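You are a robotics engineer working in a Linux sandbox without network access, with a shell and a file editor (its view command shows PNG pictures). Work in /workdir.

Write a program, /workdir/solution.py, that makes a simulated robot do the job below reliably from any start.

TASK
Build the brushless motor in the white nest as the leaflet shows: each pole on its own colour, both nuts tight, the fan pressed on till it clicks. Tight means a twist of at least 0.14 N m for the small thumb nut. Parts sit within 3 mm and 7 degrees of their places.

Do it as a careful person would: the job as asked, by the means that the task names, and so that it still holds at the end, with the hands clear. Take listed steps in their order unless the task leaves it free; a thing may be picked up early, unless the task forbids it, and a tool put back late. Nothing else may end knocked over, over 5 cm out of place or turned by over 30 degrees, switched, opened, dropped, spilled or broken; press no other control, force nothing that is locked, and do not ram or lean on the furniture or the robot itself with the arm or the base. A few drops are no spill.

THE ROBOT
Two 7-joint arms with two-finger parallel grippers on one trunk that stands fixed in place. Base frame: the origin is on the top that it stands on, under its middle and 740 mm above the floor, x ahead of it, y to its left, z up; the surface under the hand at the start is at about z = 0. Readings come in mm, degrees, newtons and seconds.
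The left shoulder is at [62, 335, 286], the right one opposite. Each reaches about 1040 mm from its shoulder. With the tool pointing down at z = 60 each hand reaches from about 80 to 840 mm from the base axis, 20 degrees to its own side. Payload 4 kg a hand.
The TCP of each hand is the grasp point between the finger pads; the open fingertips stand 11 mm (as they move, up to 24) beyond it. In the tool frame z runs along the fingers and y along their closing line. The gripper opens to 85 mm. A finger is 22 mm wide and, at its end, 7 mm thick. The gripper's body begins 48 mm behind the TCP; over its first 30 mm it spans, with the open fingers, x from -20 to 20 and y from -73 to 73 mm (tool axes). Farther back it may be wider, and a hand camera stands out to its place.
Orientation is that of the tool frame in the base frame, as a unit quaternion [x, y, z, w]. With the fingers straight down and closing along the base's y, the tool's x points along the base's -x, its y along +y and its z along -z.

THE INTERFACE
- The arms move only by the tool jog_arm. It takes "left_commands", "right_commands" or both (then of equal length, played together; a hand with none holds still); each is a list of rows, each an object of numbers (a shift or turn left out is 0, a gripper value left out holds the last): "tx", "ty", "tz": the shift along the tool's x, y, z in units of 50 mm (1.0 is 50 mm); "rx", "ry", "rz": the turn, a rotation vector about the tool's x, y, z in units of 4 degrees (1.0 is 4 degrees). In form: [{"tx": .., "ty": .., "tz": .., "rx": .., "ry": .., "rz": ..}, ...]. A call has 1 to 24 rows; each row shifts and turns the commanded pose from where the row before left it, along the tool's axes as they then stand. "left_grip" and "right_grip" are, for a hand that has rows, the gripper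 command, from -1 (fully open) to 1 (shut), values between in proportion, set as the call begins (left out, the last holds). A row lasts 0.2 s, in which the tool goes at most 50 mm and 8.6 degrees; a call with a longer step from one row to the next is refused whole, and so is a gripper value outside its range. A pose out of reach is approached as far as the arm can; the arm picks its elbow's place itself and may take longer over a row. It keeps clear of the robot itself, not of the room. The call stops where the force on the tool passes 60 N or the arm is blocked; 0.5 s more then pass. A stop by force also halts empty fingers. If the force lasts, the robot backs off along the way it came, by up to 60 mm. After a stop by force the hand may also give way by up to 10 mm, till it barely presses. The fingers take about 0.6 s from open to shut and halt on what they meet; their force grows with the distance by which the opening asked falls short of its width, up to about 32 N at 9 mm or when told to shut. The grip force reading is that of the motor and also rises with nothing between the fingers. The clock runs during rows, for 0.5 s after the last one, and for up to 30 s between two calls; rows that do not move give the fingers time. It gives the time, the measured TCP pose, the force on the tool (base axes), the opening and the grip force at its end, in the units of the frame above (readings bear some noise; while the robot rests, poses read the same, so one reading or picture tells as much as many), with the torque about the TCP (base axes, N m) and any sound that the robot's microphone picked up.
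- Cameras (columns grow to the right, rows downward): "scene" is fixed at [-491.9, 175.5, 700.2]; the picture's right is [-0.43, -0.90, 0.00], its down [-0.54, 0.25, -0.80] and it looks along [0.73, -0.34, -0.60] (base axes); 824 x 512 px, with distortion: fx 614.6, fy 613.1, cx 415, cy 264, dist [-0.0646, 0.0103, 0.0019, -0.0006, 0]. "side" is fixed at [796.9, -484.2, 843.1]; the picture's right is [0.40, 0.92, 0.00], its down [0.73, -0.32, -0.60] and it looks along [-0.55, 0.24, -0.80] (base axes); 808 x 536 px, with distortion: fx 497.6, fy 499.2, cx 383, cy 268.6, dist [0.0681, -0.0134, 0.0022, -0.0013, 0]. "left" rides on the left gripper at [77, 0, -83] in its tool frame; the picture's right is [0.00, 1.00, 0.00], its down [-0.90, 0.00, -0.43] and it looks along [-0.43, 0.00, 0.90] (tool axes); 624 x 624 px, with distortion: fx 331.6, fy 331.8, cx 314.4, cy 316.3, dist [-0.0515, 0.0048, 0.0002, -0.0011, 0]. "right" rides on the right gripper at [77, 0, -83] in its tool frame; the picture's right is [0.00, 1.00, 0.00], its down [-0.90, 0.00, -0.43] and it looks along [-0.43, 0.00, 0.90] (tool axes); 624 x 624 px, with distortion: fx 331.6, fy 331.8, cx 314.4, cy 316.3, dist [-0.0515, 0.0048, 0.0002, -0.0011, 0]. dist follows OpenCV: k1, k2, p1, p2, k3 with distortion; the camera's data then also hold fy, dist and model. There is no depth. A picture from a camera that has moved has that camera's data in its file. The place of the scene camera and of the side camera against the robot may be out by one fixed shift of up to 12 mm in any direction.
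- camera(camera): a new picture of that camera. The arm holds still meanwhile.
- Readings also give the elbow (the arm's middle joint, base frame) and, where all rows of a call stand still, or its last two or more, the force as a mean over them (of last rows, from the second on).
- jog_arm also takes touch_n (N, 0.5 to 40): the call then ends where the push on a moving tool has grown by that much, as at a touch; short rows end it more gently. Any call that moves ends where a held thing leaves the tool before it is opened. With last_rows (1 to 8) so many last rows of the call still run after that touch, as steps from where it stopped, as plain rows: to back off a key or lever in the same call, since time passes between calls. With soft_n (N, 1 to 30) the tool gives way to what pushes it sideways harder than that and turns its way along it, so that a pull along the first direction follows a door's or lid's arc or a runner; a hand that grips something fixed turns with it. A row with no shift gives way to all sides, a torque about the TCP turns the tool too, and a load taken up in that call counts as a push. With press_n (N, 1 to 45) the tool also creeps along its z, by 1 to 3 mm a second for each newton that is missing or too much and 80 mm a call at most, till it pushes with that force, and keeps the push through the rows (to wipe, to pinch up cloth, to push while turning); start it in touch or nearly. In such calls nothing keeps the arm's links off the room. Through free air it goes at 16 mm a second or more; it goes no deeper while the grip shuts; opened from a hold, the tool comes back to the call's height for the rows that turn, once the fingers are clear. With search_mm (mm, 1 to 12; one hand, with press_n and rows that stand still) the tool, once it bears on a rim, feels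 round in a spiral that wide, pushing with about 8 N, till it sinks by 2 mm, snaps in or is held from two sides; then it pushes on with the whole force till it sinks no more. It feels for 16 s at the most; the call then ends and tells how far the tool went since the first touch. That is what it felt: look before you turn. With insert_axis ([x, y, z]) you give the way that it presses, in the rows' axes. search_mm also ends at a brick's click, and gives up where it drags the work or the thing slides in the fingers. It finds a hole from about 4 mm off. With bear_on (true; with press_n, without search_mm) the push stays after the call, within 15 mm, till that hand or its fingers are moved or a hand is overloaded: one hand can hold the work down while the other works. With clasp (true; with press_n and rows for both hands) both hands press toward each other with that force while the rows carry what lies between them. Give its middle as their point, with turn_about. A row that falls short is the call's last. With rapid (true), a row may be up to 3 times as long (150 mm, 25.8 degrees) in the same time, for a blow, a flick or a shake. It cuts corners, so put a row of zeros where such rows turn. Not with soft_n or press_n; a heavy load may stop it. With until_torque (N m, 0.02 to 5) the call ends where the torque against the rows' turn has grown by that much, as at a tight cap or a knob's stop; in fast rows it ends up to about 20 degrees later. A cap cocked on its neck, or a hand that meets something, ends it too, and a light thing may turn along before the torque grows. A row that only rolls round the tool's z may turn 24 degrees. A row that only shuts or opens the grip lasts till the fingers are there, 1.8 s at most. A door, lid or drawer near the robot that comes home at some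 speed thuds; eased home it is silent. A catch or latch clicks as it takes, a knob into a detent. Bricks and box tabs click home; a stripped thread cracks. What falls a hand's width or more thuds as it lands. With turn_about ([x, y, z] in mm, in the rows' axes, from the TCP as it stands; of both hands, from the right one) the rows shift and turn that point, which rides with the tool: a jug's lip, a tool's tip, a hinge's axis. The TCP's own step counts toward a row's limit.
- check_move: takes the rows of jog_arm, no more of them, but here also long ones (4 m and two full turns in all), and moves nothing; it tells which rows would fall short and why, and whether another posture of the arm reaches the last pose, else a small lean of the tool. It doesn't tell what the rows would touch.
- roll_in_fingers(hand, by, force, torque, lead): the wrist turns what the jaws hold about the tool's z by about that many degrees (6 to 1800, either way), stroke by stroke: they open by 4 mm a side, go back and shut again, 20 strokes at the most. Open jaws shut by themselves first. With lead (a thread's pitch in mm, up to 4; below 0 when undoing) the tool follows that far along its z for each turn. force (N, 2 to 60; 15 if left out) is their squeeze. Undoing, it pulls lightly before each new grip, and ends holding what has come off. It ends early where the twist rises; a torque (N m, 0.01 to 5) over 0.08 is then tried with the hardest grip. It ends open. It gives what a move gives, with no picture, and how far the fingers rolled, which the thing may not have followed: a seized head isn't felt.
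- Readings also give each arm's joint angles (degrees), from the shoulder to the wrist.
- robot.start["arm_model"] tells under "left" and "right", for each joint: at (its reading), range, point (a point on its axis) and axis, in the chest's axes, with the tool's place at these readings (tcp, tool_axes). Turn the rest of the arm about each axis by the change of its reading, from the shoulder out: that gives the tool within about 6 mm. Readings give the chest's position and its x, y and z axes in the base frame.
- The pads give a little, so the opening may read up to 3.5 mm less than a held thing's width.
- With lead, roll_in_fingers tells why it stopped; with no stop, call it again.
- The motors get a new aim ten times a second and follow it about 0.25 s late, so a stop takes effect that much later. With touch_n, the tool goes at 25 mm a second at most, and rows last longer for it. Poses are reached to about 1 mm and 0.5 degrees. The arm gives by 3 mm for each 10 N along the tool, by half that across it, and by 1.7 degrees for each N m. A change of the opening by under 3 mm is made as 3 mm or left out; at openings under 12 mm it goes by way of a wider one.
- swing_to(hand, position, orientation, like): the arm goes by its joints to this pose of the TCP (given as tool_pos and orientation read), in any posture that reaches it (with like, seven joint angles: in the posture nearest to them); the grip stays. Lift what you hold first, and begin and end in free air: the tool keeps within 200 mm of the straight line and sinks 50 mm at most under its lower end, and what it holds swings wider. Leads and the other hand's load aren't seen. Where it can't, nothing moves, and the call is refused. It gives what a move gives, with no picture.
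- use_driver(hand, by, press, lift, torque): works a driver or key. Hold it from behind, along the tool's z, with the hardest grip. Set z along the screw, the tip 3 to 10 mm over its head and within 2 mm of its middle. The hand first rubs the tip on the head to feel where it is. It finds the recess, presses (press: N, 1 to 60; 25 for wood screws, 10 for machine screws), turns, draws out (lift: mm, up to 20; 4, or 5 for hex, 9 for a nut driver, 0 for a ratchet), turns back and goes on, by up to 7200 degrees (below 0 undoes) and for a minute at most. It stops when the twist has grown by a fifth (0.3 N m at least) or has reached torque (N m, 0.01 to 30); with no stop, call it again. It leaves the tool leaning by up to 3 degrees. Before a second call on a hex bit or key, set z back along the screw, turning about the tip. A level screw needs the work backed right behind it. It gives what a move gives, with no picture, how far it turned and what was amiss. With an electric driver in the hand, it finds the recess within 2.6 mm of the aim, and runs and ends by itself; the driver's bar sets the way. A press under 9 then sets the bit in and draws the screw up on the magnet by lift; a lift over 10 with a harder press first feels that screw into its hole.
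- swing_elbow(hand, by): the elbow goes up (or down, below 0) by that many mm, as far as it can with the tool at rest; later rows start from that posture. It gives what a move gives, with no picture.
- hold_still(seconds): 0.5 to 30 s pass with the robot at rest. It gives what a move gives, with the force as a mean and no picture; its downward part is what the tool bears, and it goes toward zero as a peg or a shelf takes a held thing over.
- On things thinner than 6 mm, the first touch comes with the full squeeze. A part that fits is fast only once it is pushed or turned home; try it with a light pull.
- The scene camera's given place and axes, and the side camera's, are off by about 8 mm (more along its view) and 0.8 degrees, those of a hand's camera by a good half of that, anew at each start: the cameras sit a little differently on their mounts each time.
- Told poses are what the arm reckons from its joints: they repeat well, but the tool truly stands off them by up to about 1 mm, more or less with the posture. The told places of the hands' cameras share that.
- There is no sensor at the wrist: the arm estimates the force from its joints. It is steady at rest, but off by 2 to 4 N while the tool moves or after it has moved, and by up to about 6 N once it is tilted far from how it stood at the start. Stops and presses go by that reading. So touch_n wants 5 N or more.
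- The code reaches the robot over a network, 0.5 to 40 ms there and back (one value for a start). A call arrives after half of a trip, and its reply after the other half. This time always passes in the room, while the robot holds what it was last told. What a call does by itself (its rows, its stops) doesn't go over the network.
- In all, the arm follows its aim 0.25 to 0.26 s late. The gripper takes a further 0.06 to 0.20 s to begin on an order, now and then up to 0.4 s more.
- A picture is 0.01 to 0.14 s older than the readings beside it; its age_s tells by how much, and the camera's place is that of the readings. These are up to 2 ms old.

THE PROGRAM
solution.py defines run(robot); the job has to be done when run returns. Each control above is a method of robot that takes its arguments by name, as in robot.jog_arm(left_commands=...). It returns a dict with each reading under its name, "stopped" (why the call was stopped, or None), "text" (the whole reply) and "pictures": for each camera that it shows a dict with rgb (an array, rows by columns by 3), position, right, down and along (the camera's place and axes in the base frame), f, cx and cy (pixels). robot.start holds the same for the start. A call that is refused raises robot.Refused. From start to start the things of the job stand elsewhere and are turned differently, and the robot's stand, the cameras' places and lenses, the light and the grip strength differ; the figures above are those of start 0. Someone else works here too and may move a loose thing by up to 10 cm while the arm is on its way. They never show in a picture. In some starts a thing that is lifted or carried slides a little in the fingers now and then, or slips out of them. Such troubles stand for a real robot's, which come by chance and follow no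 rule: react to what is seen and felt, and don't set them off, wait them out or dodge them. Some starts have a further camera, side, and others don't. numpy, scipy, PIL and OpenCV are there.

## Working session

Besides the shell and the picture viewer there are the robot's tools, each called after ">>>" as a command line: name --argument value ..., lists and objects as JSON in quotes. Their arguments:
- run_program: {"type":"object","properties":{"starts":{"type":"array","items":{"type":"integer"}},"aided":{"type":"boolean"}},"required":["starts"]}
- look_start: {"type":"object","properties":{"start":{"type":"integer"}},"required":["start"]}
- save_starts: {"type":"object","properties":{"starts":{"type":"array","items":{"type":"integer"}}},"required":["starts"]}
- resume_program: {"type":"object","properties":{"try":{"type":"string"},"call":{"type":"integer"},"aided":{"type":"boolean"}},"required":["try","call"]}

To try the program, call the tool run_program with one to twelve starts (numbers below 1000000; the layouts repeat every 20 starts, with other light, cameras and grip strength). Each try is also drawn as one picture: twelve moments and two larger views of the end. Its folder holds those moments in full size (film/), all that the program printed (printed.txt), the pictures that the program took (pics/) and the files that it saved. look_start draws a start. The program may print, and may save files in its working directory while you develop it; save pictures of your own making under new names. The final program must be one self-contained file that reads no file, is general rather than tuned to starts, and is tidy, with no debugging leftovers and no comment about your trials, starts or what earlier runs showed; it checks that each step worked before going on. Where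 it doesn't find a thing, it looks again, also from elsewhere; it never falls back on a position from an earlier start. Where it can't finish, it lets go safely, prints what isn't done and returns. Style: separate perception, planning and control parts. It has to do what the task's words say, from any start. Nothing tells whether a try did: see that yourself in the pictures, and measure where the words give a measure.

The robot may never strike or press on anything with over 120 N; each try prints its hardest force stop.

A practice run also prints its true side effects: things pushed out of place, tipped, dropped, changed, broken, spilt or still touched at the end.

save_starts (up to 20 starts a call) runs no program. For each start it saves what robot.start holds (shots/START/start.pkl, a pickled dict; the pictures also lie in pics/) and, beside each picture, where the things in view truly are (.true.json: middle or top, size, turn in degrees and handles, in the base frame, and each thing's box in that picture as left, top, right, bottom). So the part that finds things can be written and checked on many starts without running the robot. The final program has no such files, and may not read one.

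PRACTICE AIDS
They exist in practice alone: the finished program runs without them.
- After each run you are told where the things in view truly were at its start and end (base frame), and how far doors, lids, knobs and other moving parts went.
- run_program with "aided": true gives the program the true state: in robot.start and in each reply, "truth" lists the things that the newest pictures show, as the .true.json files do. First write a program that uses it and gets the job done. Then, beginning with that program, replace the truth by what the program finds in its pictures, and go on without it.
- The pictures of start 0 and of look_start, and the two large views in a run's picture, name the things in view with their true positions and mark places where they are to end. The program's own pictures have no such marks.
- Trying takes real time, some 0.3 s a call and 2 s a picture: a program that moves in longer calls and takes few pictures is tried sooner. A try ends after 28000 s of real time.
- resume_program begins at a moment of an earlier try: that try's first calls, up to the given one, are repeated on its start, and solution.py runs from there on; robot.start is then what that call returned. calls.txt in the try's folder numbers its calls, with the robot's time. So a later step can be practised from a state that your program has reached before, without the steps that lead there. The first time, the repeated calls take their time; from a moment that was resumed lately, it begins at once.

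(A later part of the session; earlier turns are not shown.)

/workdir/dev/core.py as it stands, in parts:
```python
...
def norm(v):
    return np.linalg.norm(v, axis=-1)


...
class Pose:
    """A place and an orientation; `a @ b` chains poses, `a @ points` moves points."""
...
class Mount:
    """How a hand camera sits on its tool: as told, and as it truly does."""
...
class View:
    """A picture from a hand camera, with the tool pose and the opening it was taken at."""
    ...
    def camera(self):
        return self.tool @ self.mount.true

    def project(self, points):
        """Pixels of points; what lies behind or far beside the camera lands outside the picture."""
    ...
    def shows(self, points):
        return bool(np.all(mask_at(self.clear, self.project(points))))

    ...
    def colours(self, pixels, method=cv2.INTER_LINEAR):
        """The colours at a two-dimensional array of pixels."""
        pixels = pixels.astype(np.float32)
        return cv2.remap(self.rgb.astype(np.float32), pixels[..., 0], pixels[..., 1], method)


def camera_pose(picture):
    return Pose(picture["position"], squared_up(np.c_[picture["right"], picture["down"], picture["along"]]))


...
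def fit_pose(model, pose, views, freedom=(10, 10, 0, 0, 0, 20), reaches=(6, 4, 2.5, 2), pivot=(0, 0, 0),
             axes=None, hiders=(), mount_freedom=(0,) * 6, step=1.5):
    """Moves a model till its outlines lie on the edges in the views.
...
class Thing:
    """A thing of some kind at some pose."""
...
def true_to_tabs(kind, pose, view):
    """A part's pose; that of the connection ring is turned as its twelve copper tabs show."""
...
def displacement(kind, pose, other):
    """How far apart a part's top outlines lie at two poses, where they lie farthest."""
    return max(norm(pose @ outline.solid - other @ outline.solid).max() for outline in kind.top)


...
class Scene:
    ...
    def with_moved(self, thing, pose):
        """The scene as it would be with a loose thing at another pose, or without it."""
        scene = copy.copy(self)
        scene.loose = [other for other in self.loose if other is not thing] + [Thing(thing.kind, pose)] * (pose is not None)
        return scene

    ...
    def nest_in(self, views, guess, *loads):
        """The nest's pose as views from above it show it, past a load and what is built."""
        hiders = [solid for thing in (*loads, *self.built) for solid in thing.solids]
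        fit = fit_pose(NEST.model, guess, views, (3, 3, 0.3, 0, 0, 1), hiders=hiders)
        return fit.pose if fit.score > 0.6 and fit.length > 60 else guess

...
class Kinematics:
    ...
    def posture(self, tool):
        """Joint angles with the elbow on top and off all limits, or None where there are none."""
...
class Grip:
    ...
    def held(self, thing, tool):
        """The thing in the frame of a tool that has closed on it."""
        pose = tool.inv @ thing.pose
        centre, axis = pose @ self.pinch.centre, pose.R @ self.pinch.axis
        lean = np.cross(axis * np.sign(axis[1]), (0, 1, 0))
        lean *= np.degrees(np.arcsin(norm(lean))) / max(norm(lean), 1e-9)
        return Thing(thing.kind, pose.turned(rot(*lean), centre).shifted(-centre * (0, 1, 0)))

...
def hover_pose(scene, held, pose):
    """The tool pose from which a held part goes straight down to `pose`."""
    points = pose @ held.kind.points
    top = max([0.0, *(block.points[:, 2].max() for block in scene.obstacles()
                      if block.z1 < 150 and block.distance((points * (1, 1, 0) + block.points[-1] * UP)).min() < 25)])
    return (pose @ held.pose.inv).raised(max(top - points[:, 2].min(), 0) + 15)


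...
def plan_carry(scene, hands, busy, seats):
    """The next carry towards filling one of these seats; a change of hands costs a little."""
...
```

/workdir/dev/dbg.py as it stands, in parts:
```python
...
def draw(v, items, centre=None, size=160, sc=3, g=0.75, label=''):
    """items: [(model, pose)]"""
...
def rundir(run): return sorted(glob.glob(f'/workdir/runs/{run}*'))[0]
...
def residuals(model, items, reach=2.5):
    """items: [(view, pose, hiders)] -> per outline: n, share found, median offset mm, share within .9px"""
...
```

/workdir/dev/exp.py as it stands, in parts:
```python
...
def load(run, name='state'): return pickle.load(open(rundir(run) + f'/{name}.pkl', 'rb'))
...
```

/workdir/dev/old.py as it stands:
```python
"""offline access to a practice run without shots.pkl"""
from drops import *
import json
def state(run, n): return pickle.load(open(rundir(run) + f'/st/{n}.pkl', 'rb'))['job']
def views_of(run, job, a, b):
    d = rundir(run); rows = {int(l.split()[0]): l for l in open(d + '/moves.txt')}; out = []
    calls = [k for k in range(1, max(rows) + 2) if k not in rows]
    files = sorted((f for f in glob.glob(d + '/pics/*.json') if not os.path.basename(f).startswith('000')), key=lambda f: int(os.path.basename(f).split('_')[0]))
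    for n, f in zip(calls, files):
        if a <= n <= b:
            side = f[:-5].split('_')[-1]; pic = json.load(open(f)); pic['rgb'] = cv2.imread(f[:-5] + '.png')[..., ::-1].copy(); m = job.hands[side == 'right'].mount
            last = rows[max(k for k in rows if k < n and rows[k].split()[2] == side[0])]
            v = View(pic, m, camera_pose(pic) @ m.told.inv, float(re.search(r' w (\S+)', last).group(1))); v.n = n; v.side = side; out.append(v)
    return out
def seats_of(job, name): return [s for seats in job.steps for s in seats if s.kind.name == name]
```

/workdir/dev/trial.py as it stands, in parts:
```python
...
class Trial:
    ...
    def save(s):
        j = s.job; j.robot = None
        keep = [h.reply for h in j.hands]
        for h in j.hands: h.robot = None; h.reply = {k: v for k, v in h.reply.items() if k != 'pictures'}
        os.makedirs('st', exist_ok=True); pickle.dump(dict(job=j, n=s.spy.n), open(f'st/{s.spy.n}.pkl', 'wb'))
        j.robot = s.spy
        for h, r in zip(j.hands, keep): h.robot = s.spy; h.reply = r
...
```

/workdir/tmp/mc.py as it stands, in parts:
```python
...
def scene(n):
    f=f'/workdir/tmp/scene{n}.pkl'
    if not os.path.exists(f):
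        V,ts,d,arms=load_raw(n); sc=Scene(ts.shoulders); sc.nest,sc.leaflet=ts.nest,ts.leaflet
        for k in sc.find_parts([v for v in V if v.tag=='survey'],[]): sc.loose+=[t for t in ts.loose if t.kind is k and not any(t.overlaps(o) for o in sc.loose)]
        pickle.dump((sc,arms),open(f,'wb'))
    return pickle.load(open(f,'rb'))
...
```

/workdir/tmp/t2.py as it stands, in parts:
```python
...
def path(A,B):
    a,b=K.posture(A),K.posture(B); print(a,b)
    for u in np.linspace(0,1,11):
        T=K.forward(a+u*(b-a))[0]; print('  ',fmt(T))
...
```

```bash
cd /workdir; sed -n '/^DROP/,$p' runs/040_start191/log.txt | grep -vE "nest_in" | cut -c1-190 | head -70
```

```text
DROP 406 connection ring [328. 142. 170.]
  ! 407 jog_a l {'left_grip': -0.4} at [319.7 116.9 169.7] F [-0.7 -0.1 -0.3] w 59.3 t 766.4  thud
PRINT 407 Trouble: dropped connection ring
FREE 407
    417 inspect connection ring None s0.44 truth-est [ 15.9  77.7 -65.8] dyaw 5 tilt 166
    417 inspect rotor [4.7 3.1 2.1] tilt 4.2 d2.6 s0.66 truth-est [-1.1 -0.3 -0. ] dyaw 0 tilt 0
    417 inspect red pole [-3.5  6.7  1. ] tilt 14.0 d2.0 s1.00 truth-est [-0.6 -0.8 -0. ] dyaw -1 tilt 0
    417 inspect yellow pole [ 0.4  0.2 -0.1] tilt 0.5 d0.8 s0.97 truth-est [-1.1 -0.4 -0. ] dyaw -1 tilt 0
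    417 inspect blue pole [5.3 7.8 2. ] tilt 14.4 d2.8 s0.99 truth-est [-0.6  0.1 -0. ] dyaw 0 tilt 0
    417 inspect red pole [-0.3  0.4 -0. ] tilt 0.2 d0.4 s1.00 truth-est [-1.6  0.1 -0. ] dyaw 0 tilt 0
    417 inspect yellow pole [-0.3  0.2 -0.2] tilt 0.2 d0.4 s1.00 truth-est [-1.1 -0.3 -0. ] dyaw 0 tilt 0
    417 inspect blue pole [-0.2 -0.5  0.3] tilt 1.0 d0.6 s1.00 truth-est [-0.6 -0.8 -0. ] dyaw 0 tilt 0
STRAIGHTEN 417 blue pole
    433 inspect connection ring None s0.40 truth-est [ 15.9  77.5 -65.7] dyaw 5 tilt 166
    433 inspect rotor None s0.49 truth-est [-1.1 -2.5 73.1] dyaw 0 tilt 2
    433 inspect red pole [ 0.7 -0.6 -0. ] tilt 0.2 d1.1 s0.65 truth-est [-0.6 -0.9  0.1] dyaw 0 tilt 0
    433 inspect yellow pole [0.5 8.5 0.6] tilt 13.9 d3.5 s0.65 truth-est [-1.1 -0.5  0.1] dyaw -1 tilt 0
    433 inspect blue pole [5.6 7.7 1.7] tilt 14.8 d2.6 s0.84 truth-est [-0.6 -0.   0.1] dyaw 0 tilt 0
    433 inspect red pole [-0.3  0.2 -0.2] tilt 0.1 d0.4 s1.00 truth-est [-1.6  0.   0.1] dyaw 0 tilt 0
    433 inspect yellow pole [-0.7 -0.1 -0.3] tilt 0.3 d1.1 s0.92 truth-est [-2.1 -0.4  0.1] dyaw -1 tilt 0
    433 inspect blue pole [ 0.1 -0.5  0.4] tilt 0.2 d0.8 s0.71 truth-est [-0.6 -0.9  0.1] dyaw -1 tilt 0
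parts 470 missing ['rotor'] lying []
PRINT 470 Trouble: no yellow pole was found that a hand can take
FREE 470
    480 inspect red pole [ 0.8 -0.9  0. ] tilt 0.5 d1.1 s0.99 truth-est [ 0.6 -0.5  0.1] dyaw 0 tilt 0
    480 inspect yellow pole [0.5 0.8 0.4] tilt 0.9 d0.9 s1.00 truth-est [ 0.1 -0.1  0.1] dyaw -1 tilt 0
    480 inspect blue pole [0.9 0.8 0.4] tilt 0.6 d1.1 s1.00 truth-est [0.6 0.4 0.1] dyaw 0 tilt 0
    480 inspect red pole [-0.   0.1  0.1] tilt 0.3 d0.4 s1.00 truth-est [-0.4  0.4  0.1] dyaw 0 tilt 0
    480 inspect yellow pole [-0.6 -0.6  0.1] tilt 1.5 d0.8 s0.99 truth-est [-0.9 -0.1  0.1] dyaw -1 tilt 0
    480 inspect blue pole [ 0.2 -0.8 -0. ] tilt 0.7 d0.6 s1.00 truth-est [ 0.6 -0.5  0.1] dyaw -1 tilt 0
  ! 510 swing l  at [187.3 172.1 340.8] F [-0.3  0.8  0.1] w 0.0 t 1031.9 stopped (left hand): the held thing left the tool; the commanded pose is now the measured  thud
PRINT 510 Trouble: the arm was stopped on its way
FREE 510
    520 inspect rotor None s0.36 truth-est [-43.2 264.6 -53. ] dyaw 0 tilt 90
    520 inspect red pole [ 1.  -0.5 -0.1] tilt 0.8 d1.0 s0.99 truth-est [-0.7 -0.9  0. ] dyaw 0 tilt 0
    520 inspect yellow pole [ 0.1  0.1 -0.7] tilt 1.2 d1.3 s1.00 truth-est [-1.2 -0.4  0. ] dyaw -1 tilt 0
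    520 inspect blue pole [ 0.5 -0.2  0.2] tilt 1.7 d1.3 s0.98 truth-est [-0.6  0.   0. ] dyaw 0 tilt 0
    520 inspect red pole [-0.5  0.  -0.3] tilt 0.7 d0.8 s1.00 truth-est [-1.6  0.1  0. ] dyaw 0 tilt 0
    520 inspect yellow pole [-0.8 -0.2 -0.3] tilt 0.6 d1.2 s0.96 truth-est [-2.2 -0.3  0. ] dyaw -1 tilt 0
    520 inspect blue pole [-0.6 -0.8  0.2] tilt 1.1 d0.7 s1.00 truth-est [-0.7 -0.8  0. ] dyaw -1 tilt 0
parts 557 missing [] lying [('rotor', array([258., 316.,  11.]))]
--- 557 t1139 rotor r [258. 316.  11.] pitch 0 w6/22 c25
    560 look rotor: [ 0.6 -0.7 -0.2] 0deg s0.63 l480 truth-est [-0.6 -0.8 -0.2] dyaw 0 tilt 90
    566 width 5.7
    567 measure_load rotor: [-0.6 -0.3 -0. ] 0.3deg s0.53 l518
    572 measure_load rotor: [ 0.   0.1 -0.1] -0.1deg s0.27 l518
    576 feel free [-0.   0.5  0.2] F[-1. -2.  1.]
    580 check rotor False [-3.2  0.6  0.4] 0.1deg s0.74 l166 truth-est [ 0.1 -0.   0. ] dyaw 0 tilt 0
    588 inspect rotor [-4.5 -1.1  1.7] tilt 3.9 d2.9 s0.63 truth-est [-0.2 -0.  -0. ] dyaw 0 tilt 0
    588 inspect red pole [0.1 0.2 0.3] tilt 1.2 d1.0 s0.99 truth-est [ 0.3 -0.5 -0. ] dyaw 0 tilt 0
    588 inspect yellow pole [-0.1  1.4  0.2] tilt 1.5 d0.8 s1.00 truth-est [-0.2  1.  -0. ] dyaw -1 tilt 0
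    588 inspect blue pole [0.7 1.3 0.4] tilt 0.9 d1.7 s0.99 truth-est [ 0.3  0.4 -0. ] dyaw 0 tilt 0
    588 inspect red pole [-0.7  1.   0.8] tilt 0.9 d1.4 s0.99 truth-est [-0.7  0.4 -0. ] dyaw 0 tilt 0
    588 inspect yellow pole [7.2 0.1 1.1] tilt 13.9 d2.3 s0.98 truth-est [-1.2 -0.  -0. ] dyaw -1 tilt 0
    588 inspect blue pole [-0.5  0.4  0.5] tilt 1.2 d0.7 s0.99 truth-est [-0.7 -0.5 -0. ] dyaw -1 tilt 0
PRINT 588 Trouble: a rotor is not in its seat
FREE 588
    598 inspect rotor [-4.2 -1.6  1.6] tilt 3.9 d2.9 s0.67 truth-est [ 0.  -0.1  0. ] dyaw 0 tilt 0
    598 inspect red pole [ 0.2 -0.   0.1] tilt 1.0 d0.9 s0.99 truth-est [ 0.5 -0.5  0. ] dyaw 0 tilt 0
    598 inspect yellow pole [ 0.1  1.3 -0.1] tilt 1.3 d0.8 s1.00 truth-est [0.  0.9 0. ] dyaw -1 tilt 0
    598 inspect blue pole [0.7 1.2 0.2] tilt 0.7 d1.5 s0.99 truth-est [0.6 0.4 0. ] dyaw 0 tilt 0
    598 inspect red pole [-0.6  0.8  0.5] tilt 0.9 d1.1 s0.99 truth-est [-0.4  0.4  0. ] dyaw 0 tilt 0
    598 inspect yellow pole [-1.4  0.2 -0.3] tilt 0.9 d1.3 s0.95 truth-est [-1. -0.  0.] dyaw -1 tilt 0
    598 inspect blue pole [-0.8 -0.1 -0.1] tilt 1.1 d0.5 s0.99 truth-est [-0.5 -0.5  0. ] dyaw -1 tilt 0
parts 634 missing [] lying []
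--- 634 t1339 rotor l [302.  52.  65.] pitch 0 w6/22 c9
    637 look rotor: [0. 0. 0.] 0deg s0.00 l0 truth-est [-1.7 -1.6 -1.4] dyaw 0 tilt 0
PRINT 637 Trouble: the rotor is not where it was
FREE 637
    647 inspect rotor [-0.4 -0.8  1.4] tilt 1.1 d1.8 s0.63 truth-est [-1.  -0.4 -0. ] dyaw 0 tilt 0
```

```bash
cd /workdir; grep -vE "nest_in|inspect .* pole|roll z|  ! .*roll" runs/040_start193/log.txt | cut -c1-170 | awk '/^--- .*(pole|front)/{skip=1} /^DROP|^PRINT|^--- .*(rotor|nut|housing)/{skip=0} /^--- .*(ring|bearing|rear|fan)/{skip=1} !skip' | head -90
```

```text
calib left [200.1  49.    0. ] [ 2.5  3.3 -1.3] 6
calib right [201.   49.9   0. ] [ 0.4  7.2 -3.6] 6
parts 71 missing [] lying [('red pole', array([297., -52.,   6.]))]
pockets ['red', 'yellow', 'blue']
--- 304 t616 rotor l [296. 175.  56.] pitch 0 w6/22 c4
    307 look rotor: [ 3.7  3.7 -0. ] 0deg s0.26 l52 truth-est [-4.9 -4.  -0. ] dyaw 0 tilt 0
PRINT 307 Trouble: the rotor is not where it was
FREE 307
    317 inspect rotor None s0.35 truth-est [ 95.6 125.6  -8.2] dyaw 0 tilt 0
parts 352 missing [] lying []
--- 352 t730 rotor r [297. 175.  56.] pitch 0 w6/22 c3
    355 look rotor: [-0.9 -0.4  0. ] 1deg s0.80 l62 truth-est [-1.1  0.4  0.1] dyaw 0 tilt 0
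    361 width 6.0
    362 measure_load rotor: [0.5 0.1 0. ] 0.2deg s0.93 l130
    365 measure_load rotor: [0.  0.  0.6] 0.2deg s0.90 l129
    369 feel hit [0.1 0.1 0.4] F[0. 2. 1.]
    373 check rotor True [ 0.6 -0.7  0. ] 0.0deg s0.60 l75 truth-est [-1.   0.4  0. ] dyaw 0 tilt 0
--- 395 t814 housing r [335. 290.  28.] pitch 0 w56/72 c9
    398 look housing: [ 1.2  2.6 -2.3] 3deg s0.74 l388 truth-est [-1.2 -0.  -1.6] dyaw 0 tilt 0
    404 width 55.5
    405 measure_load housing: [ 0.2  0.2 -0.2] 0.7deg s0.52 l400
DROP 407 housing [282. 194. 115.]
PRINT 408 Trouble: dropped housing
FREE 408
    418 inspect housing None s0.38 truth-est [-36.   92.  -35.9] dyaw 0 tilt 90
    418 inspect connection ring [-0.1 -0.6  0.2] tilt 1.5 d1.2 s0.64 truth-est [-1.  -1.   0.3] dyaw 0 tilt 0
parts 455 missing [] lying [('housing', array([166., 142.,  27.]))]
--- 455 t937 housing r [166. 142.  27.] -> stop [223. 300.  27.] tilt 90 pitch 0 w56/72 c48
    463 look housing: [0.4 0.  0.1] 0deg s0.99 l400 truth-est [-1.3 -0.2  0.4] dyaw 0 tilt 90
    469 width 55.5
    470 measure_load housing: [0.3 0.  0.2] -0.0deg s0.98 l362
    473 measure_load housing: [-0.1  0.1  0.3] 0.1deg s1.00 l360
    477 feel hit [209.8 281.   41.2] F[-2. -1. -1.]
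--- 480 t1013 housing r [210. 280.  27.] -> stop [210. 280.   0.] tilt 0 pitch 40 w56/72 c28
    484 look housing: [-3.8  2.6  0.3] 0deg s0.90 l392 truth-est [-0.1 -0.6  0.2] dyaw 0 tilt 90
    490 width 56.0
    491 measure_load housing: [ 0.5 -0.1  0.1] 0.1deg s0.68 l435
    496 measure_load housing: [-0.4  0.1 -0.2] 0.1deg s1.00 l436
    500 feel hit [219.1 275.7  44.8] F[-1.  0. -1.]
--- 503 t1063 housing r [210. 280.  24.] pitch 0 w56/72 c9
    507 look housing: [-0.   0.2  0.1] 0deg s0.95 l394 truth-est [-1.  -0.2 -0.1] dyaw 0 tilt 0
    513 width 56.0
    514 measure_load housing: [0.1 0.  0.1] -0.5deg s0.94 l400
    517 measure_load housing: [-0.   0.   0.1] -0.1deg s0.93 l402
    521 feel hit [-0.2 -0.2  0.4] F[-1. -1.  0.]
    525 check housing True [-0.2  0.1  0. ] -0.3deg s0.91 l369 truth-est [-0.9  0.2  0. ] dyaw 0 tilt 0
DROP 589 rear flange [ 288. -148.  139.]
  ! 590 jog_a r {'right_grip': -0.6} at [ 275.9 -119.1  138.8] F [-0.6  0.5 -1.3] w 68.0 t 1162.2  thud
PRINT 590 Trouble: dropped rear flange
FREE 590
    600 inspect rear flange None s0.25 truth-est [ 132.9 -143.8  -88.5] dyaw 45 tilt 0
    600 inspect bearing [ 0.4  0.3 -0.5] tilt 3.5 d1.2 s0.79 truth-est [-1.1  0.2 -0. ] dyaw 0 tilt 0
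parts 636 missing [] lying []
--- 658 t1309 thumb nut l [ 110. -103.    7.] pitch 0 w20/36 c8
    662 look thumb nut: [-0.3 -0.8  0. ] 0deg s1.00 l102 truth-est [0.7 1.5 0.2] dyaw 0 tilt 0
    668 width 6.5
PRINT 668 Trouble: the fingers did not close on the thumb nut
FREE 668
    678 inspect thumb nut None s0.16 truth-est [-120.1 -104.5  -97.6] dyaw 0 tilt 0
    678 inspect thumb nut None s0.20 truth-est [-120.6  -32.5  -97.6] dyaw 0 tilt 0
    678 inspect rear flange [ 0.2 -0.2 -0.1] tilt 1.3 d1.0 s0.82 truth-est [ 0.7  0.5 -0.6] dyaw -0 tilt 0
parts 715 missing [] lying []
--- 715 t1436 thumb nut l [ 130. -171.    7.] pitch 0 w20/36 c11
    722 look thumb nut: [-0.7 -0.7  0.1] 1deg s0.99 l102 truth-est [-0.1  1.   0.4] dyaw 0 tilt 0
    728 width 19.5
    729 measure_load thumb nut: [-0.7  0.4  0. ] 0.0deg s1.00 l86
DROP 731 thumb nut [175. -54. 165.]
  ! 732 jog_a l {'left_grip': 0.26} at [181.3 -36.5 164.6] F [ 1.  -0.9 -0.9] w 31.5 t 1489.0  thud
PRINT 732 Trouble: dropped thumb nut
FREE 732
    742 inspect thumb nut None s0.22 truth-est [-121.1 -104.   -97.5] dyaw 0 tilt 0
    742 inspect thumb nut None s0.17 truth-est [  25.9 -110.   -93.5] dyaw 0 tilt 0
    742 inspect rear flange [-0.4  0.1  0.2] tilt 1.0 d0.8 s0.82 truth-est [-0.1  1.  -0.5] dyaw -0 tilt 0
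parts 778 missing [] lying [('thumb nut', array([ 79., -19.,   9.]))]
--- 778 t1596 thumb nut r [226. -98.  10.] pitch 0 w20/36 c31
    782 look thumb nut: [ 0.6  0.6 -0. ] 0deg s1.00 l102 truth-est [-1.   0.2  0.7] dyaw 0 tilt 0
    788 width 19.5
    789 measure_load thumb nut: [0.4 0.  0. ] 0.0deg s0.96 l84
    793 measure_load thumb nut: [-0. -0.  0.] 0.1deg s0.91 l84
    797 feel hit [ 0.2 -0.5  3.4] F[-2.  0. -1.]
    830 check thumb nut True [-0.3  0.7  0.1] -0.0deg s0.97 l116 truth-est [-1.   0.1 -0.5] dyaw 0 tilt 0
--- 830 t1860 thumb nut r [ 79. -19.   9.] -> stop [ 50. 120.   0.] tilt 0 pitch -10 w20/36 c20
    834 look thumb nut: [ 3.1 -1.  -0.9] 9deg s0.92 l108 truth-est [-2.   0.3 -1.6] dyaw 0 tilt 0
--- 834 t1893 thumb nut r [ 81. -19.   9.] -> stop [ 50. 120.   0.] tilt 0 pitch -10 w20/36 c18
    837 look thumb nut: [-0.2  0.1 -0. ] 1deg s0.93 l108 truth-est [-1.8  0.2 -1.5] dyaw 0 tilt 0
    843 width 19.5
    844 measure_load thumb nut: [-0.8  0.1 -0. ] 0.0deg s1.00 l80
    848 measure_load thumb nut: [-0.  0.  0.] 0.0deg s1.00 l80
    852 feel hit [ 51.8 119.7  29.6] F[-0. -1. -0.]
--- 855 t1947 thumb nut r [ 50. 120.   6.] pitch 0 w20/36 c8
```

```bash
cd /workdir; sed -n '/^DROP/,$p' runs/040_start184/log.txt | grep -vE "nest_in|measure_load" | grep -vE "inspect .* pole .*tilt [01]\.[0-9] " | cut -c1-190 | head -75; grep "stopped\|60 N" runs/040_start184/moves.txt | grep -v touch_n | cut -c1-220
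```

```text
DROP 544 connection ring [257. 137. 149.]
PRINT 545 Trouble: dropped connection ring
FREE 545
    555 inspect connection ring None s0.37 truth-est [-39.6  86.2  52.3] dyaw 8 tilt 7
    555 inspect rotor [-4.3 -1.3  1.3] tilt 3.2 d1.7 s0.64 truth-est [-0.6  0.2  0. ] dyaw 0 tilt 0
    555 inspect red pole [ 3.6 -6.2  1.5] tilt 13.7 d2.6 s0.99 truth-est [-1.  -0.3  0. ] dyaw 0 tilt 0
    555 inspect blue pole [-5.3 -7.7  1.6] tilt 15.0 d2.3 s0.99 truth-est [-0.1 -0.2  0. ] dyaw 0 tilt 0
parts 590 missing [] lying []
--- 590 t1142 connection ring l [284. 140.   5.] pitch 0 w48/64 c16
    594 look connection ring: [ 0.1  0.9 11.5] 180deg s0.89 l544 truth-est [-24.   -5.  124.9] dyaw 0 tilt 7
--- 594 t1177 connection ring l [284. 141.   5.] -> stop [ 175. -179.   21.] tilt 70 pitch -40 w48/64 c64
    598 look connection ring: [ 0.4 -1.1  0.4] 5deg s0.77 l237 truth-est [-24.4  -3.9 124.5] dyaw 0 tilt 7
    604 width 47.2
    613 feel hit [ 190.1 -174.8   30.4] F[ 1. -2.  2.]
--- 616 t1228 connection ring l [ 187. -176.    6.] pitch 0 w48/64 c12
    621 look connection ring: [2.8 1.5 0. ] 0deg s0.05 l548 truth-est [17.6 -0.9  0.2] dyaw 3 tilt 0
PRINT 621 Trouble: the connection ring is not where it was
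FREE 621
    631 inspect connection ring None s0.36 truth-est [172.7 -21.5 -73.7] dyaw -10 tilt 0
    631 inspect rotor [-6.7  4.3  1.5] tilt 6.2 d3.1 s0.66 truth-est [-0.3  0.5  0. ] dyaw 0 tilt 0
    631 inspect blue pole [4.3 8.3 1.9] tilt 14.8 d2.7 s0.94 truth-est [0.2 0.9 0. ] dyaw 0 tilt 0
parts 668 missing [] lying []
--- 668 t1350 rotor r [301.  48.  65.] pitch 0 w6/22 c9
    671 look rotor: [0. 0. 0.] 0deg s0.00 l0 truth-est [-2.4  2.4 -0.9] dyaw 0 tilt 0
PRINT 671 Trouble: the rotor is not where it was
FREE 671
    681 inspect rotor [-4.6 -1.7  1.4] tilt 3.5 d1.8 s0.70 truth-est [-0.8  0.2  0. ] dyaw 0 tilt 0
    681 inspect red pole [ 4.9 -7.6  2. ] tilt 14.5 d2.7 s0.99 truth-est [ 0.8 -0.3  0. ] dyaw -1 tilt 0
    681 inspect blue pole [-5.4 -7.6  1.8] tilt 15.0 d2.5 s0.99 truth-est [-0.2 -0.3  0. ] dyaw -0 tilt 0
parts 717 missing [] lying []
--- 717 t1480 connection ring l [ 206. -175.    7.] pitch 0 w48/64 c11
    720 look connection ring: [-0.3 -0.1 -0.1] 1deg s0.70 l554 truth-est [ 1.   0.4 -0.8] dyaw 14 tilt 0
--- 720 t1514 connection ring l [ 206. -175.    7.] pitch 0 w48/64 c11
    723 look connection ring: [-0.1  0.2 -0.1] 1deg s0.67 l554 truth-est [ 1.1  0.2 -0.7] dyaw -2 tilt 0
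    729 width 47.6
    738 feel hit [-0.  -0.3  0.6] F[-0.  1.  0.]
    742 check connection ring True [ 0.   0.1 -0.2] 0.5deg s0.73 l518 truth-est [0.9 0.  0.3] dyaw 0 tilt 0
--- 742 t1540 housing l [383. 449.  24.] pitch 0 w56/72 c6
    746 look housing: [ 0.2  0.3 -0.2] 1deg s1.00 l394 truth-est [0.1 0.9 0.3] dyaw 0 tilt 0
    752 width 55.6
    761 feel hit [-0.1  0.6 -0.3] F[ 0. -0.  0.]
    765 check housing True [-0.2  0.4 -0.5] 0.4deg s0.94 l370 truth-est [-0.2 -0.1  0. ] dyaw 0 tilt 0
--- 765 t1574 bearing l [472.  27.   3.] pitch 0 w22/38 c3
    769 look bearing: [ 0.   0.2 -0.1] 2deg s0.87 l174 truth-est [0.3 0.4 0.8] dyaw 0 tilt 0
    775 width 22.0
DROP 778 bearing [430.  33. 130.]
  ! 779 jog_a l {'left_grip': 0.2} at [403.9  36.2 128.7] F [ 1.2 -0.6 -0.9] w 33.5 t 1592.0  thud
PRINT 779 Trouble: dropped bearing
FREE 779
    789 inspect bearing None s0.35 truth-est [130.1 -30.4 -86. ] dyaw 0 tilt 0
    789 inspect housing [-0.   0.3 -0.5] tilt 0.4 d1.7 s0.91 truth-est [ 0.1  0.6 -0. ] dyaw 0 tilt 0
parts 824 missing [] lying []
--- 824 t1693 bearing r [428.  19.   4.] pitch 0 w22/38 c2
    827 look bearing: [ 0.4  0.4 -0.1] 2deg s1.00 l171 truth-est [ 0.1 -0.1  0.6] dyaw 0 tilt 0
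    833 width 22.0
    842 feel hit [-0.6  0.5 25.2] F[ 0. -3.  1.]
    848 pushed by 1.4 [ 0.7  0.5 23.8] F[-2. -2.  1.]
    856 feel hit [300.3  49.5 141.9] F[-1. -1.  3.]
    873 pushed by 24.4 [0.9 1.3 0. ] F[-0. -0.  2.]
    875 check bearing True [-0.6 -0.3 -0.1] 0.0deg s0.86 l165 truth-est [0.1 0.7 0.1] dyaw 0 tilt 2
--- 875 t1765 rear flange l [ 268. -311.    5.] pitch 0 w56/72 c11
    883 look rear flange: [-0.5 -0.9  1. ] 0deg s0.99 l544 truth-est [ 0.1  0.4 -0.6] dyaw -0 tilt 0
    889 width 56.0
DROP 892 rear flange [ 284. -134.  153.]
  ! 893 jog_a l {'left_grip': -0.6} at [ 284.9 -114.2  152.1] F [ 1.4 -1.6 -0.9] w 68.0 t 1799.7  thud
PRINT 893 Trouble: dropped rear flange
FREE 893
    903 inspect rear flange None s0.21 truth-est [  -0.2 -107.6  -83.6] dyaw -61 tilt 12
    903 inspect bearing [ 0.3 -0.2 -0.6] tilt 4.4 d1.3 s0.83 truth-est [ 0.8  0.4 -0.1] dyaw 0 tilt 2
parts 940 missing [] lying [('rear flange', array([298., -58.,  10.]))]
--- 940 t1903 rear flange r [298. -58.  10.] -> stop [270. 260.   0.] tilt 0 pitch 0 w56/72 c34
    943 look rear flange: [0.7 0.4 0.3] 0deg s0.90 l531 truth-est [-0.1 -0.4 -0.6] dyaw 0 tilt 12
  ! 949 jog_a r {'right_grip': 0.01} at [300.7 -55.1  34.4] F [ 0.9 -1.7  6.8] w 35.2 t 1946.0 stopped in row 1 (right hand): the force on the tool passed its limit at 60 N (the reading 
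    949 width 35.2
PRINT 949 Trouble: the fingers did not close on the rear flange
107 swing l  at [328.6 -40.7 151.2] F [1.3 1.6 0.4] w 0.0 t 249.5 stopped (left hand): the held thing left the tool; the commanded pose is now the measured  thud
302 swing l  at [ 477.9 -173.9   76. ] F [0.4 0.6 1.3] w 0.0 t 590.4 stopped (left hand): the held thing left the tool; the commanded pose is now the measured  
949 jog_a r {'right_grip': 0.01} at [300.7 -55.1  34.4] F [ 0.9 -1.7  6.8] w 35.2 t 1946.0 stopped in row 1 (right hand): the force on the tool passed its limit at 60 N (the reading 
```

```bash
cd /workdir; cat >> dev/old.py <<'EOF'
def shots_of(run, a, b):
    d = rundir(run); L = pickle.load(open(d + '/light.pkl', 'rb')); out = []
    files = sorted((f for f in glob.glob(d + '/pics/*.json') if not os.path.basename(f).startswith('000')), key=lambda f: int(os.path.basename(f).split('_')[0]))
    mounts = {}
    for (n, side, pose, opening, true, truth), f in zip(L['shots'], files):
        if a <= n <= b:
            pic = json.load(open(f)); pic['rgb'] = cv2.imread(f[:-5] + '.png')[..., ::-1].copy()
            m = mounts.setdefault(side, Mount(pose.inv @ camera_pose(pic))); m.true = true
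            v = View(pic, m, pose, opening); v.n, v.side, v.truth = n, side, truth; out.append(v)
    return out
def fits_of(run, n): return [f for f in pickle.load(open(rundir(run) + '/light.pkl', 'rb'))['fits'] if f['n'] == n]
EOF
sed -n '/^94[3-9] /p;/^95[0-2] /p' runs/040_start184/moves.txt | cut -c1-330; sed -n '/^PRINT 949/,$p' runs/040_start184/log.txt | grep parts; python3 - <<'EOF'
import sys; sys.path.insert(0,'/workdir/tmp')
from why import *
from old import *
ims=[]
v=shots_of('040_start184',943,943)[0]; f=max(fits_of('040_start184',943),key=lambda f:f['score']); print(f['pose'].R.round(2),f['pose'].p)
ims.append(draw(v,[(REAR_FLANGE.model,f['pose'])],size=330,sc=1.2))
V=[v for v in shots_of('040_start184',960,998) if v.shows(np.array([[293,-44,7.]]))]
for v in sorted(V,key=lambda v:norm(v.camera.p-(293,-44,7)))[:2]: ims.append(draw(v,[([],Pose())],centre=(293,-44,7),size=200,sc=2))
for n in (307,355):
    v=shots_of('040_start193',n,n)[0]; f=fits_of('040_start193',n)[0]
    ims.append(draw(v,[(ROTOR.model,f['start'])],centre=f['start']@(0,0,50),size=160,sc=2.5)); print(len(f['hiders']))
v=shots_of('040_start189',340,340)[0]; f=fits_of('040_start189',340)[0]; ims.append(draw(v,[(ROTOR.model,f['pose'])],centre=f['pose']@(0,0,50),size=260,sc=1.55)); print(residuals(ROTOR.model,[(v,f['pose'])]))
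save(ims,3)
EOF
```

```text
944 jog_a r  at [298.7 -57.2  70.5] F [0.4 0.  0.9] w 72.0 t 1940.7  
945 jog_a r {'touch_n': 8} at [298.9 -57.2  30.1] F [ 0.1 -2.1  1.9] w 72.0 t 1942.8  
946 jog_a r  at [299.  -57.1  30.4] F [ 0.2 -2.1  2. ] w 72.0 t 1943.6  
947 jog_a r  at [299.2 -56.8  29.1] F [-1.4 -1.5  1.2] w 72.0 t 1944.3  
948 jog_a r  at [299.  -57.   26.5] F [-1.3 -1.1  1.5] w 72.0 t 1945.0  
949 jog_a r {'right_grip': 0.01} at [300.7 -55.1  34.4] F [ 0.9 -1.7  6.8] w 35.2 t 1946.0 stopped in row 1 (right hand): the force on the tool passed its limit at 60 N (the reading 
950 jog_a r  at [299.7 -55.3  32.9] F [ 0.8 -2.7  6.2] w 42.4 t 1946.9  
951 jog_a r {'right_grip': -0.09} at [299.9 -55.3  33.1] F [-1.1 -2.1  0.2] w 47.2 t 1948.5  
952 jog_a r  at [298.5 -55.6 154.8] F [ 0.  -0.6 -1.1] w 47.2 t 1950.8  
parts 994 missing [] lying [('rear flange', array([292., -44.,  10.]))]
parts 1045 missing [] lying []
parts 1091 missing [] lying []
parts 1136 missing [] lying []
[[ 0.87 -0.5   0.01]
 [ 0.48  0.85  0.19]
 [-0.11 -0.16  0.98]] [299.07 -58.43   6.17]
1
1
1: n86 f0.73 ok0.63 -0.12 | 2: n30 f1.00 ok0.57 -0.11 | 3: n49 f0.59 ok0.10 -1.16 | 4: n69 f0.78 ok0.36 -0.43 | 5: n71 f0.79 ok0.41 -0.46
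```

View /workdir/tmp/a.png

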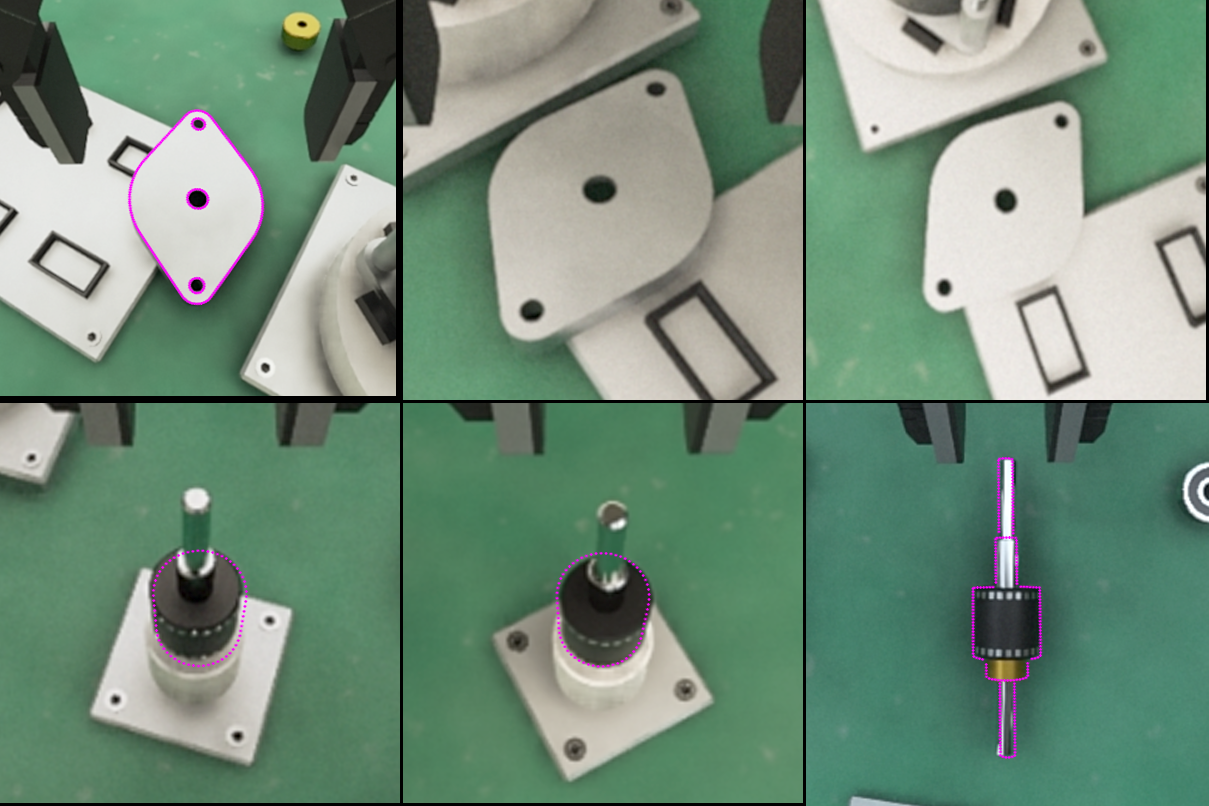

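```bash
cd /workdir; python3 - <<'EOF'
import sys; sys.path.insert(0,'/workdir/tmp')
from why import *
from old import *
job=state('040_start184',998); tray=job.scene.tray; print(tray.p,tray.yaw)
V=[v for v in shots_of('040_start184',953,998) if v.shows(tray@np.array([[0,0,4.]]))]
V=sorted(V,key=lambda v:norm(v.camera.p-tray.p))[:2]+shots_of('040_start184',943,943)
ims=[]
for v in V:
  for z in (4,7):
    g=np.moveaxis(np.mgrid[-60:60:0.25,-90:90:0.25],0,-1)[...,::-1]
    im=v.colours(v.project(tray@np.dstack([g,np.full(g.shape[:2],z)]))).astype(np.uint8)
    for x in range(-80,81,20): cv2.line(im,(int((x+90)*4),0),(int((x+90)*4),480),(255,0,255),1)
    for y in range(-40,41,20): cv2.line(im,(0,int((y+60)*4)),(720,int((y+60)*4)),(255,0,255),1)
    ims.append(im)
  print((tray.inv@v.camera.p).round())
save(ims,2)
job=state('040_start181',308); sc=job.scene
p=plan_carry(sc,job.hands,job.busy,seats_of(job,'rotor')); arm=p.hand.arm
tool=p.grip.tool(p.thing); held=p.grip.held(p.thing,tool); s2=sc.with_moved(p.thing,None); hov=hover_pose(s2,held,p.pose)
print(p.hand.side,hov.p,hov.R.round(2),arm.posture(tool).round(),arm.posture(hov).round(), [h.pose.p for h in job.hands])
EOF
```

```text
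[ 318.5  -141.87    0.  ] -269.64600131931945
[ 32.  71. 157.]
[117.  46. 285.]
[124. -48. 162.]
left [282.23 -55.3  203.76] [[ 0.   -0.26  0.97]
 [-0.    0.97  0.26]
 [-1.   -0.   -0.  ]] [ 43.  33.  -0. 128.  -0.  18.  25.] [ 99.  60.   0. 100.  67.  98.  19.] [array([299.8, -50.6, 199.7]), array([  11.6, -606. ,  339.7])]
```

View /workdir/tmp/a.png

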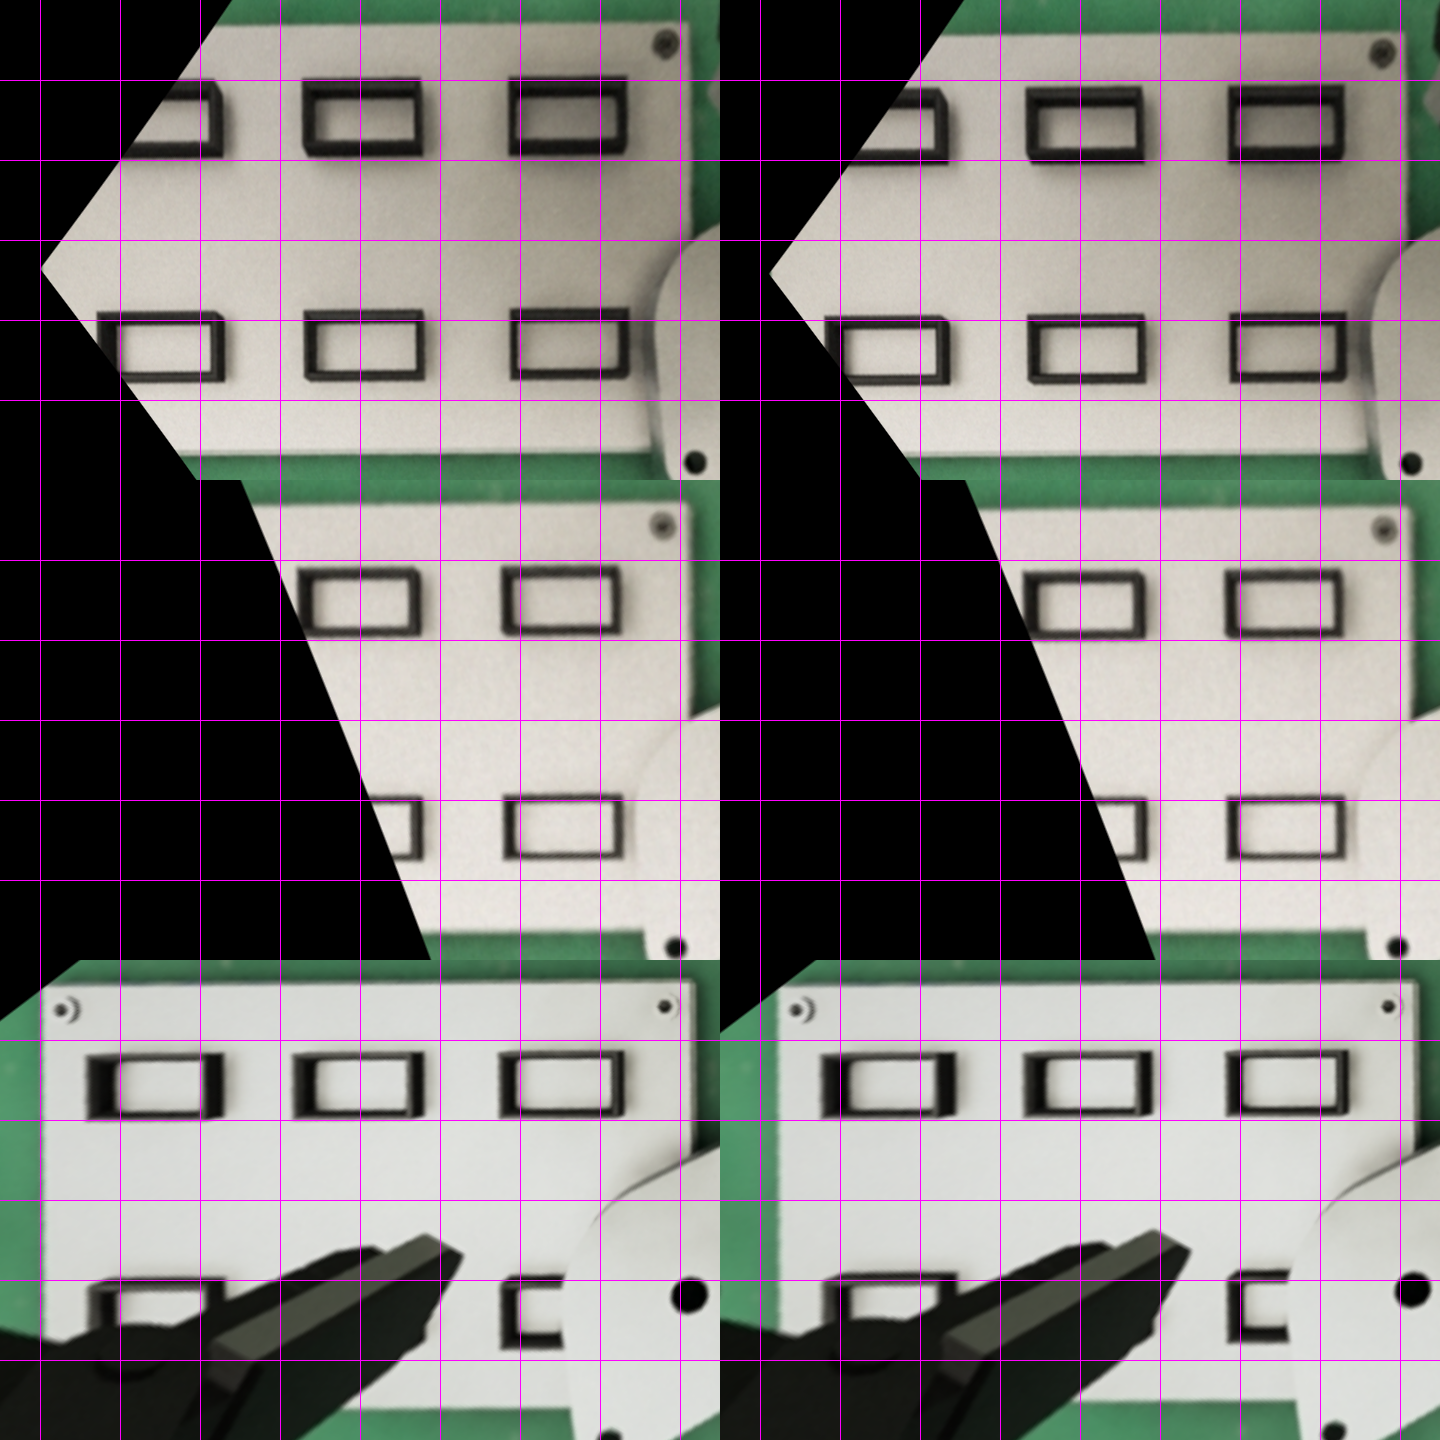

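```bash
cd /workdir; cat > tmp/w17.py <<'EOF'
"""collect inspect triples"""
import sys; sys.path.insert(0,'/workdir/tmp')
from why import *
from old import *
out=[]
for d in sorted(glob.glob('/workdir/runs/03[58]_start*')+glob.glob('/workdir/runs/040_start*')):
    run=os.path.basename(d); ns=sorted({int(l.split()[0]) for l in open(d+'/log.txt') if ' inspect ' in l})
    if not ns: continue
    S=pickle.load(open(d+'/shots.pkl','rb'))['shots'] if os.path.exists(d+'/shots.pkl') else None
    sts=sorted(int(f[:-4]) for f in os.listdir(d+'/st'))
    for n in ns[:7]:
        V=([v for v in S if n-9<=v.n<=n] if S else shots_of(run,n-9,n))[-3:]
        job=state(run,max(k for k in sts if k<=n)); h=job.hands[V[-1].side=='right']
        nest=job.scene.nest_in(V,h.nest); k=next((i for i,s in enumerate(job.steps) if not job.done.issuperset(s)),8)
        for v in V: v._clear=None
        out.append((run[-3:],n,V,nest,[(s.kind,s.pose,s.entry) for st in job.steps[max(0,k-2 if k in(2,3) else k-1):k+1] for s in st]))
pickle.dump(out,open('/workdir/tmp/inspects.pkl','wb')); print(len(out))
EOF
python3 tmp/w17.py; cat > tmp/w18.py <<'EOF'
import sys; sys.path.insert(0,'/workdir/tmp')
from why import *
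res={}
for run,n,V,nest,seats in pickle.load(open('/workdir/tmp/inspects.pkl','rb')):
    T=sum((v.truth for v in V[::-1]),[])
    for k,p,entry in seats:
        pose=nest@p; th=Thing(k,pose); key=k.name.split()
        c=[t for t in T if key[-1] in t['name'] and (key[-1] not in('pole','flange') or key[0] in t['name']) and not(key[-1]=='ring' and 'bearing' in t['name'])]
        t=min(c,key=lambda t:norm(t['centre']-th.middle),default=None)
        home=t is not None and norm(t['centre']-th.middle)<3.2 and t['tilt']<6
        f=fit_pose(k.top,pose,V,(2,2,.3,0,0,3)); d=displacement(k,pose,true_to_tabs(k,f.pose,V[0]))
        res.setdefault((key[-1] if 'pole' in key else k.name,home),[]).append((f.score,d))
        if (f.score>.5 and d<2.2)!=home: print(run,n,k.name,'home' if home else 'NOT',f's{f.score:.2f} d{d:.1f}',t and ((t['centre']-th.middle).round(1),t['tilt']))
for k,r in sorted(res.items()): r=np.array(r); print(k,len(r),np.percentile(r[:,0],[0,50,100]).round(2),np.percentile(r[:,1],[0,50,100]).round(1))
EOF
python3 tmp/w18.py
```

```text
56
146 263 front flange home s0.16 d1.4 (array([ 0. , -0. , -0.6]), 0)
146 311 front flange home s0.09 d7.3 (array([ 0.8,  1.1, -0.4]), 0)
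146 361 front flange home s0.13 d3.9 (array([-0.2, -0.2, -0.5]), 0)
149 269 front flange home s0.14 d2.2 (array([-0. ,  0.2, -0.6]), 0)
149 279 front flange home s0.13 d1.7 (array([ 0.1,  0.3, -0.5]), 0)
149 327 front flange home s0.13 d0.8 (array([ 0.2,  0.3, -0.5]), 0)
149 378 front flange home s0.16 d2.0 (array([ 0.1,  0.4, -0.6]), 0)
149 426 front flange home s0.13 d0.5 (array([ 0.2,  0.4, -0.6]), 0)
149 477 front flange home s0.14 d1.3 (array([ 0. ,  0.1, -0.7]), 0)
148 322 front flange home s0.23 d1.0 (array([ 0. ,  0.3, -0.4]), 0)
148 369 front flange home s0.20 d1.2 (array([ 0.1, -0.1, -0.7]), 0)
148 414 front flange home s0.21 d0.9 (array([ 0.1,  0.5, -0.5]), 0)
148 461 front flange home s0.20 d0.5 (array([ 0.3,  0.1, -0.5]), 0)
148 507 front flange home s0.21 d0.9 (array([ 0. ,  0.3, -0.6]), 0)
181 273 front flange home s0.12 d4.3 (array([ 0.5,  0.7, -0.3]), 0)
183 221 front flange home s0.12 d2.5 (array([ 0.1, -0.2, -0.4]), 0)
183 266 front flange home s0.16 d2.1 (array([ 1.2, -0. , -0.5]), 0)
183 313 front flange home s0.14 d2.1 (array([-0.1, -0.2, -0.2]), 0)
183 358 front flange home s0.18 d2.4 (array([ 1.1,  0. , -0.3]), 0)
183 404 front flange home s0.16 d3.5 (array([ 0.1, -0.3, -0.2]), 0)
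184 313 front flange home s0.34 d1.2 (array([ 0.5, -0.7, -0.3]), 0)
184 681 front flange home s0.10 d5.4 (array([ 0.2,  0.2, -0.5]), 0)
189 285 front flange home s0.12 d2.1 (array([-0.3,  0. , -0.6]), 0)
189 301 front flange home s0.12 d3.5 (array([-0.2, -0.2, -0.5]), 0)
189 350 front flange home s0.09 d2.1 (array([ 0.3,  0.2, -0.6]), 0)
191 480 front flange home s0.10 d1.8 (array([ 0.1, -0.1, -0.4]), 0)
191 520 front flange home s0.09 d1.8 (array([-1.2, -0.4, -0.5]), 0)
191 588 front flange home s0.11 d4.1 (array([-0.2, -0. , -0.5]), 0)
191 598 front flange home s0.12 d4.3 (array([ 0. , -0.1, -0.5]), 0)
193 304 front flange home s0.11 d3.0 (array([ 0.2,  0. , -0.6]), 0)
193 317 front flange home s0.10 d1.5 (array([ 0.6, -0.4, -0.7]), 0)
193 317 red pole home s1.00 d2.3 (array([ 1.1, -0.8, -0.2]), 0)
('bearing', np.False_) 2 [0.21 0.23 0.26] [0.5 1.1 1.7]
('bearing', True) 3 [0.77 0.78 0.81] [0.2 0.5 1.1]
('connection ring', np.False_) 6 [0.19 0.23 0.3 ] [1.6 1.8 2.3]
('connection ring', True) 1 [0.63 0.63 0.63] [0.9 0.9 0.9]
('fan', np.False_) 4 [0.05 0.07 0.08] [2.7 3.3 3.4]
('front flange', np.False_) 1 [0. 0. 0.] [0. 0. 0.]
('front flange', True) 34 [0.09 0.13 0.8 ] [0.4 1.9 7.3]
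('housing', np.False_) 1 [0.27 0.27 0.27] [4.6 4.6 4.6]
('housing', True) 2 [0.91 0.91 0.91] [0.7 0.9 1.2]
('pole', np.False_) 35 [0.   0.15 0.25] [0.  1.4 3.6]
('pole', True) 205 [0.63 0.99 1.  ] [0.2 0.7 2.3]
('rear flange', np.False_) 3 [0.14 0.17 0.19] [1.4 4.2 6. ]
('rear flange', True) 5 [0.61 0.81 0.84] [0.5 0.7 0.9]
('rotor', np.False_) 11 [0.17 0.24 0.32] [1.3 1.8 3.7]
('rotor', True) 8 [0.51 0.59 0.63] [0.2 0.6 1.1]
('thumb nut', np.False_) 9 [0.07 0.1  0.13] [0.2 1.6 2.7]
('thumb nut', True) 9 [0.88 0.95 1.  ] [0.4 0.6 1.1]
```

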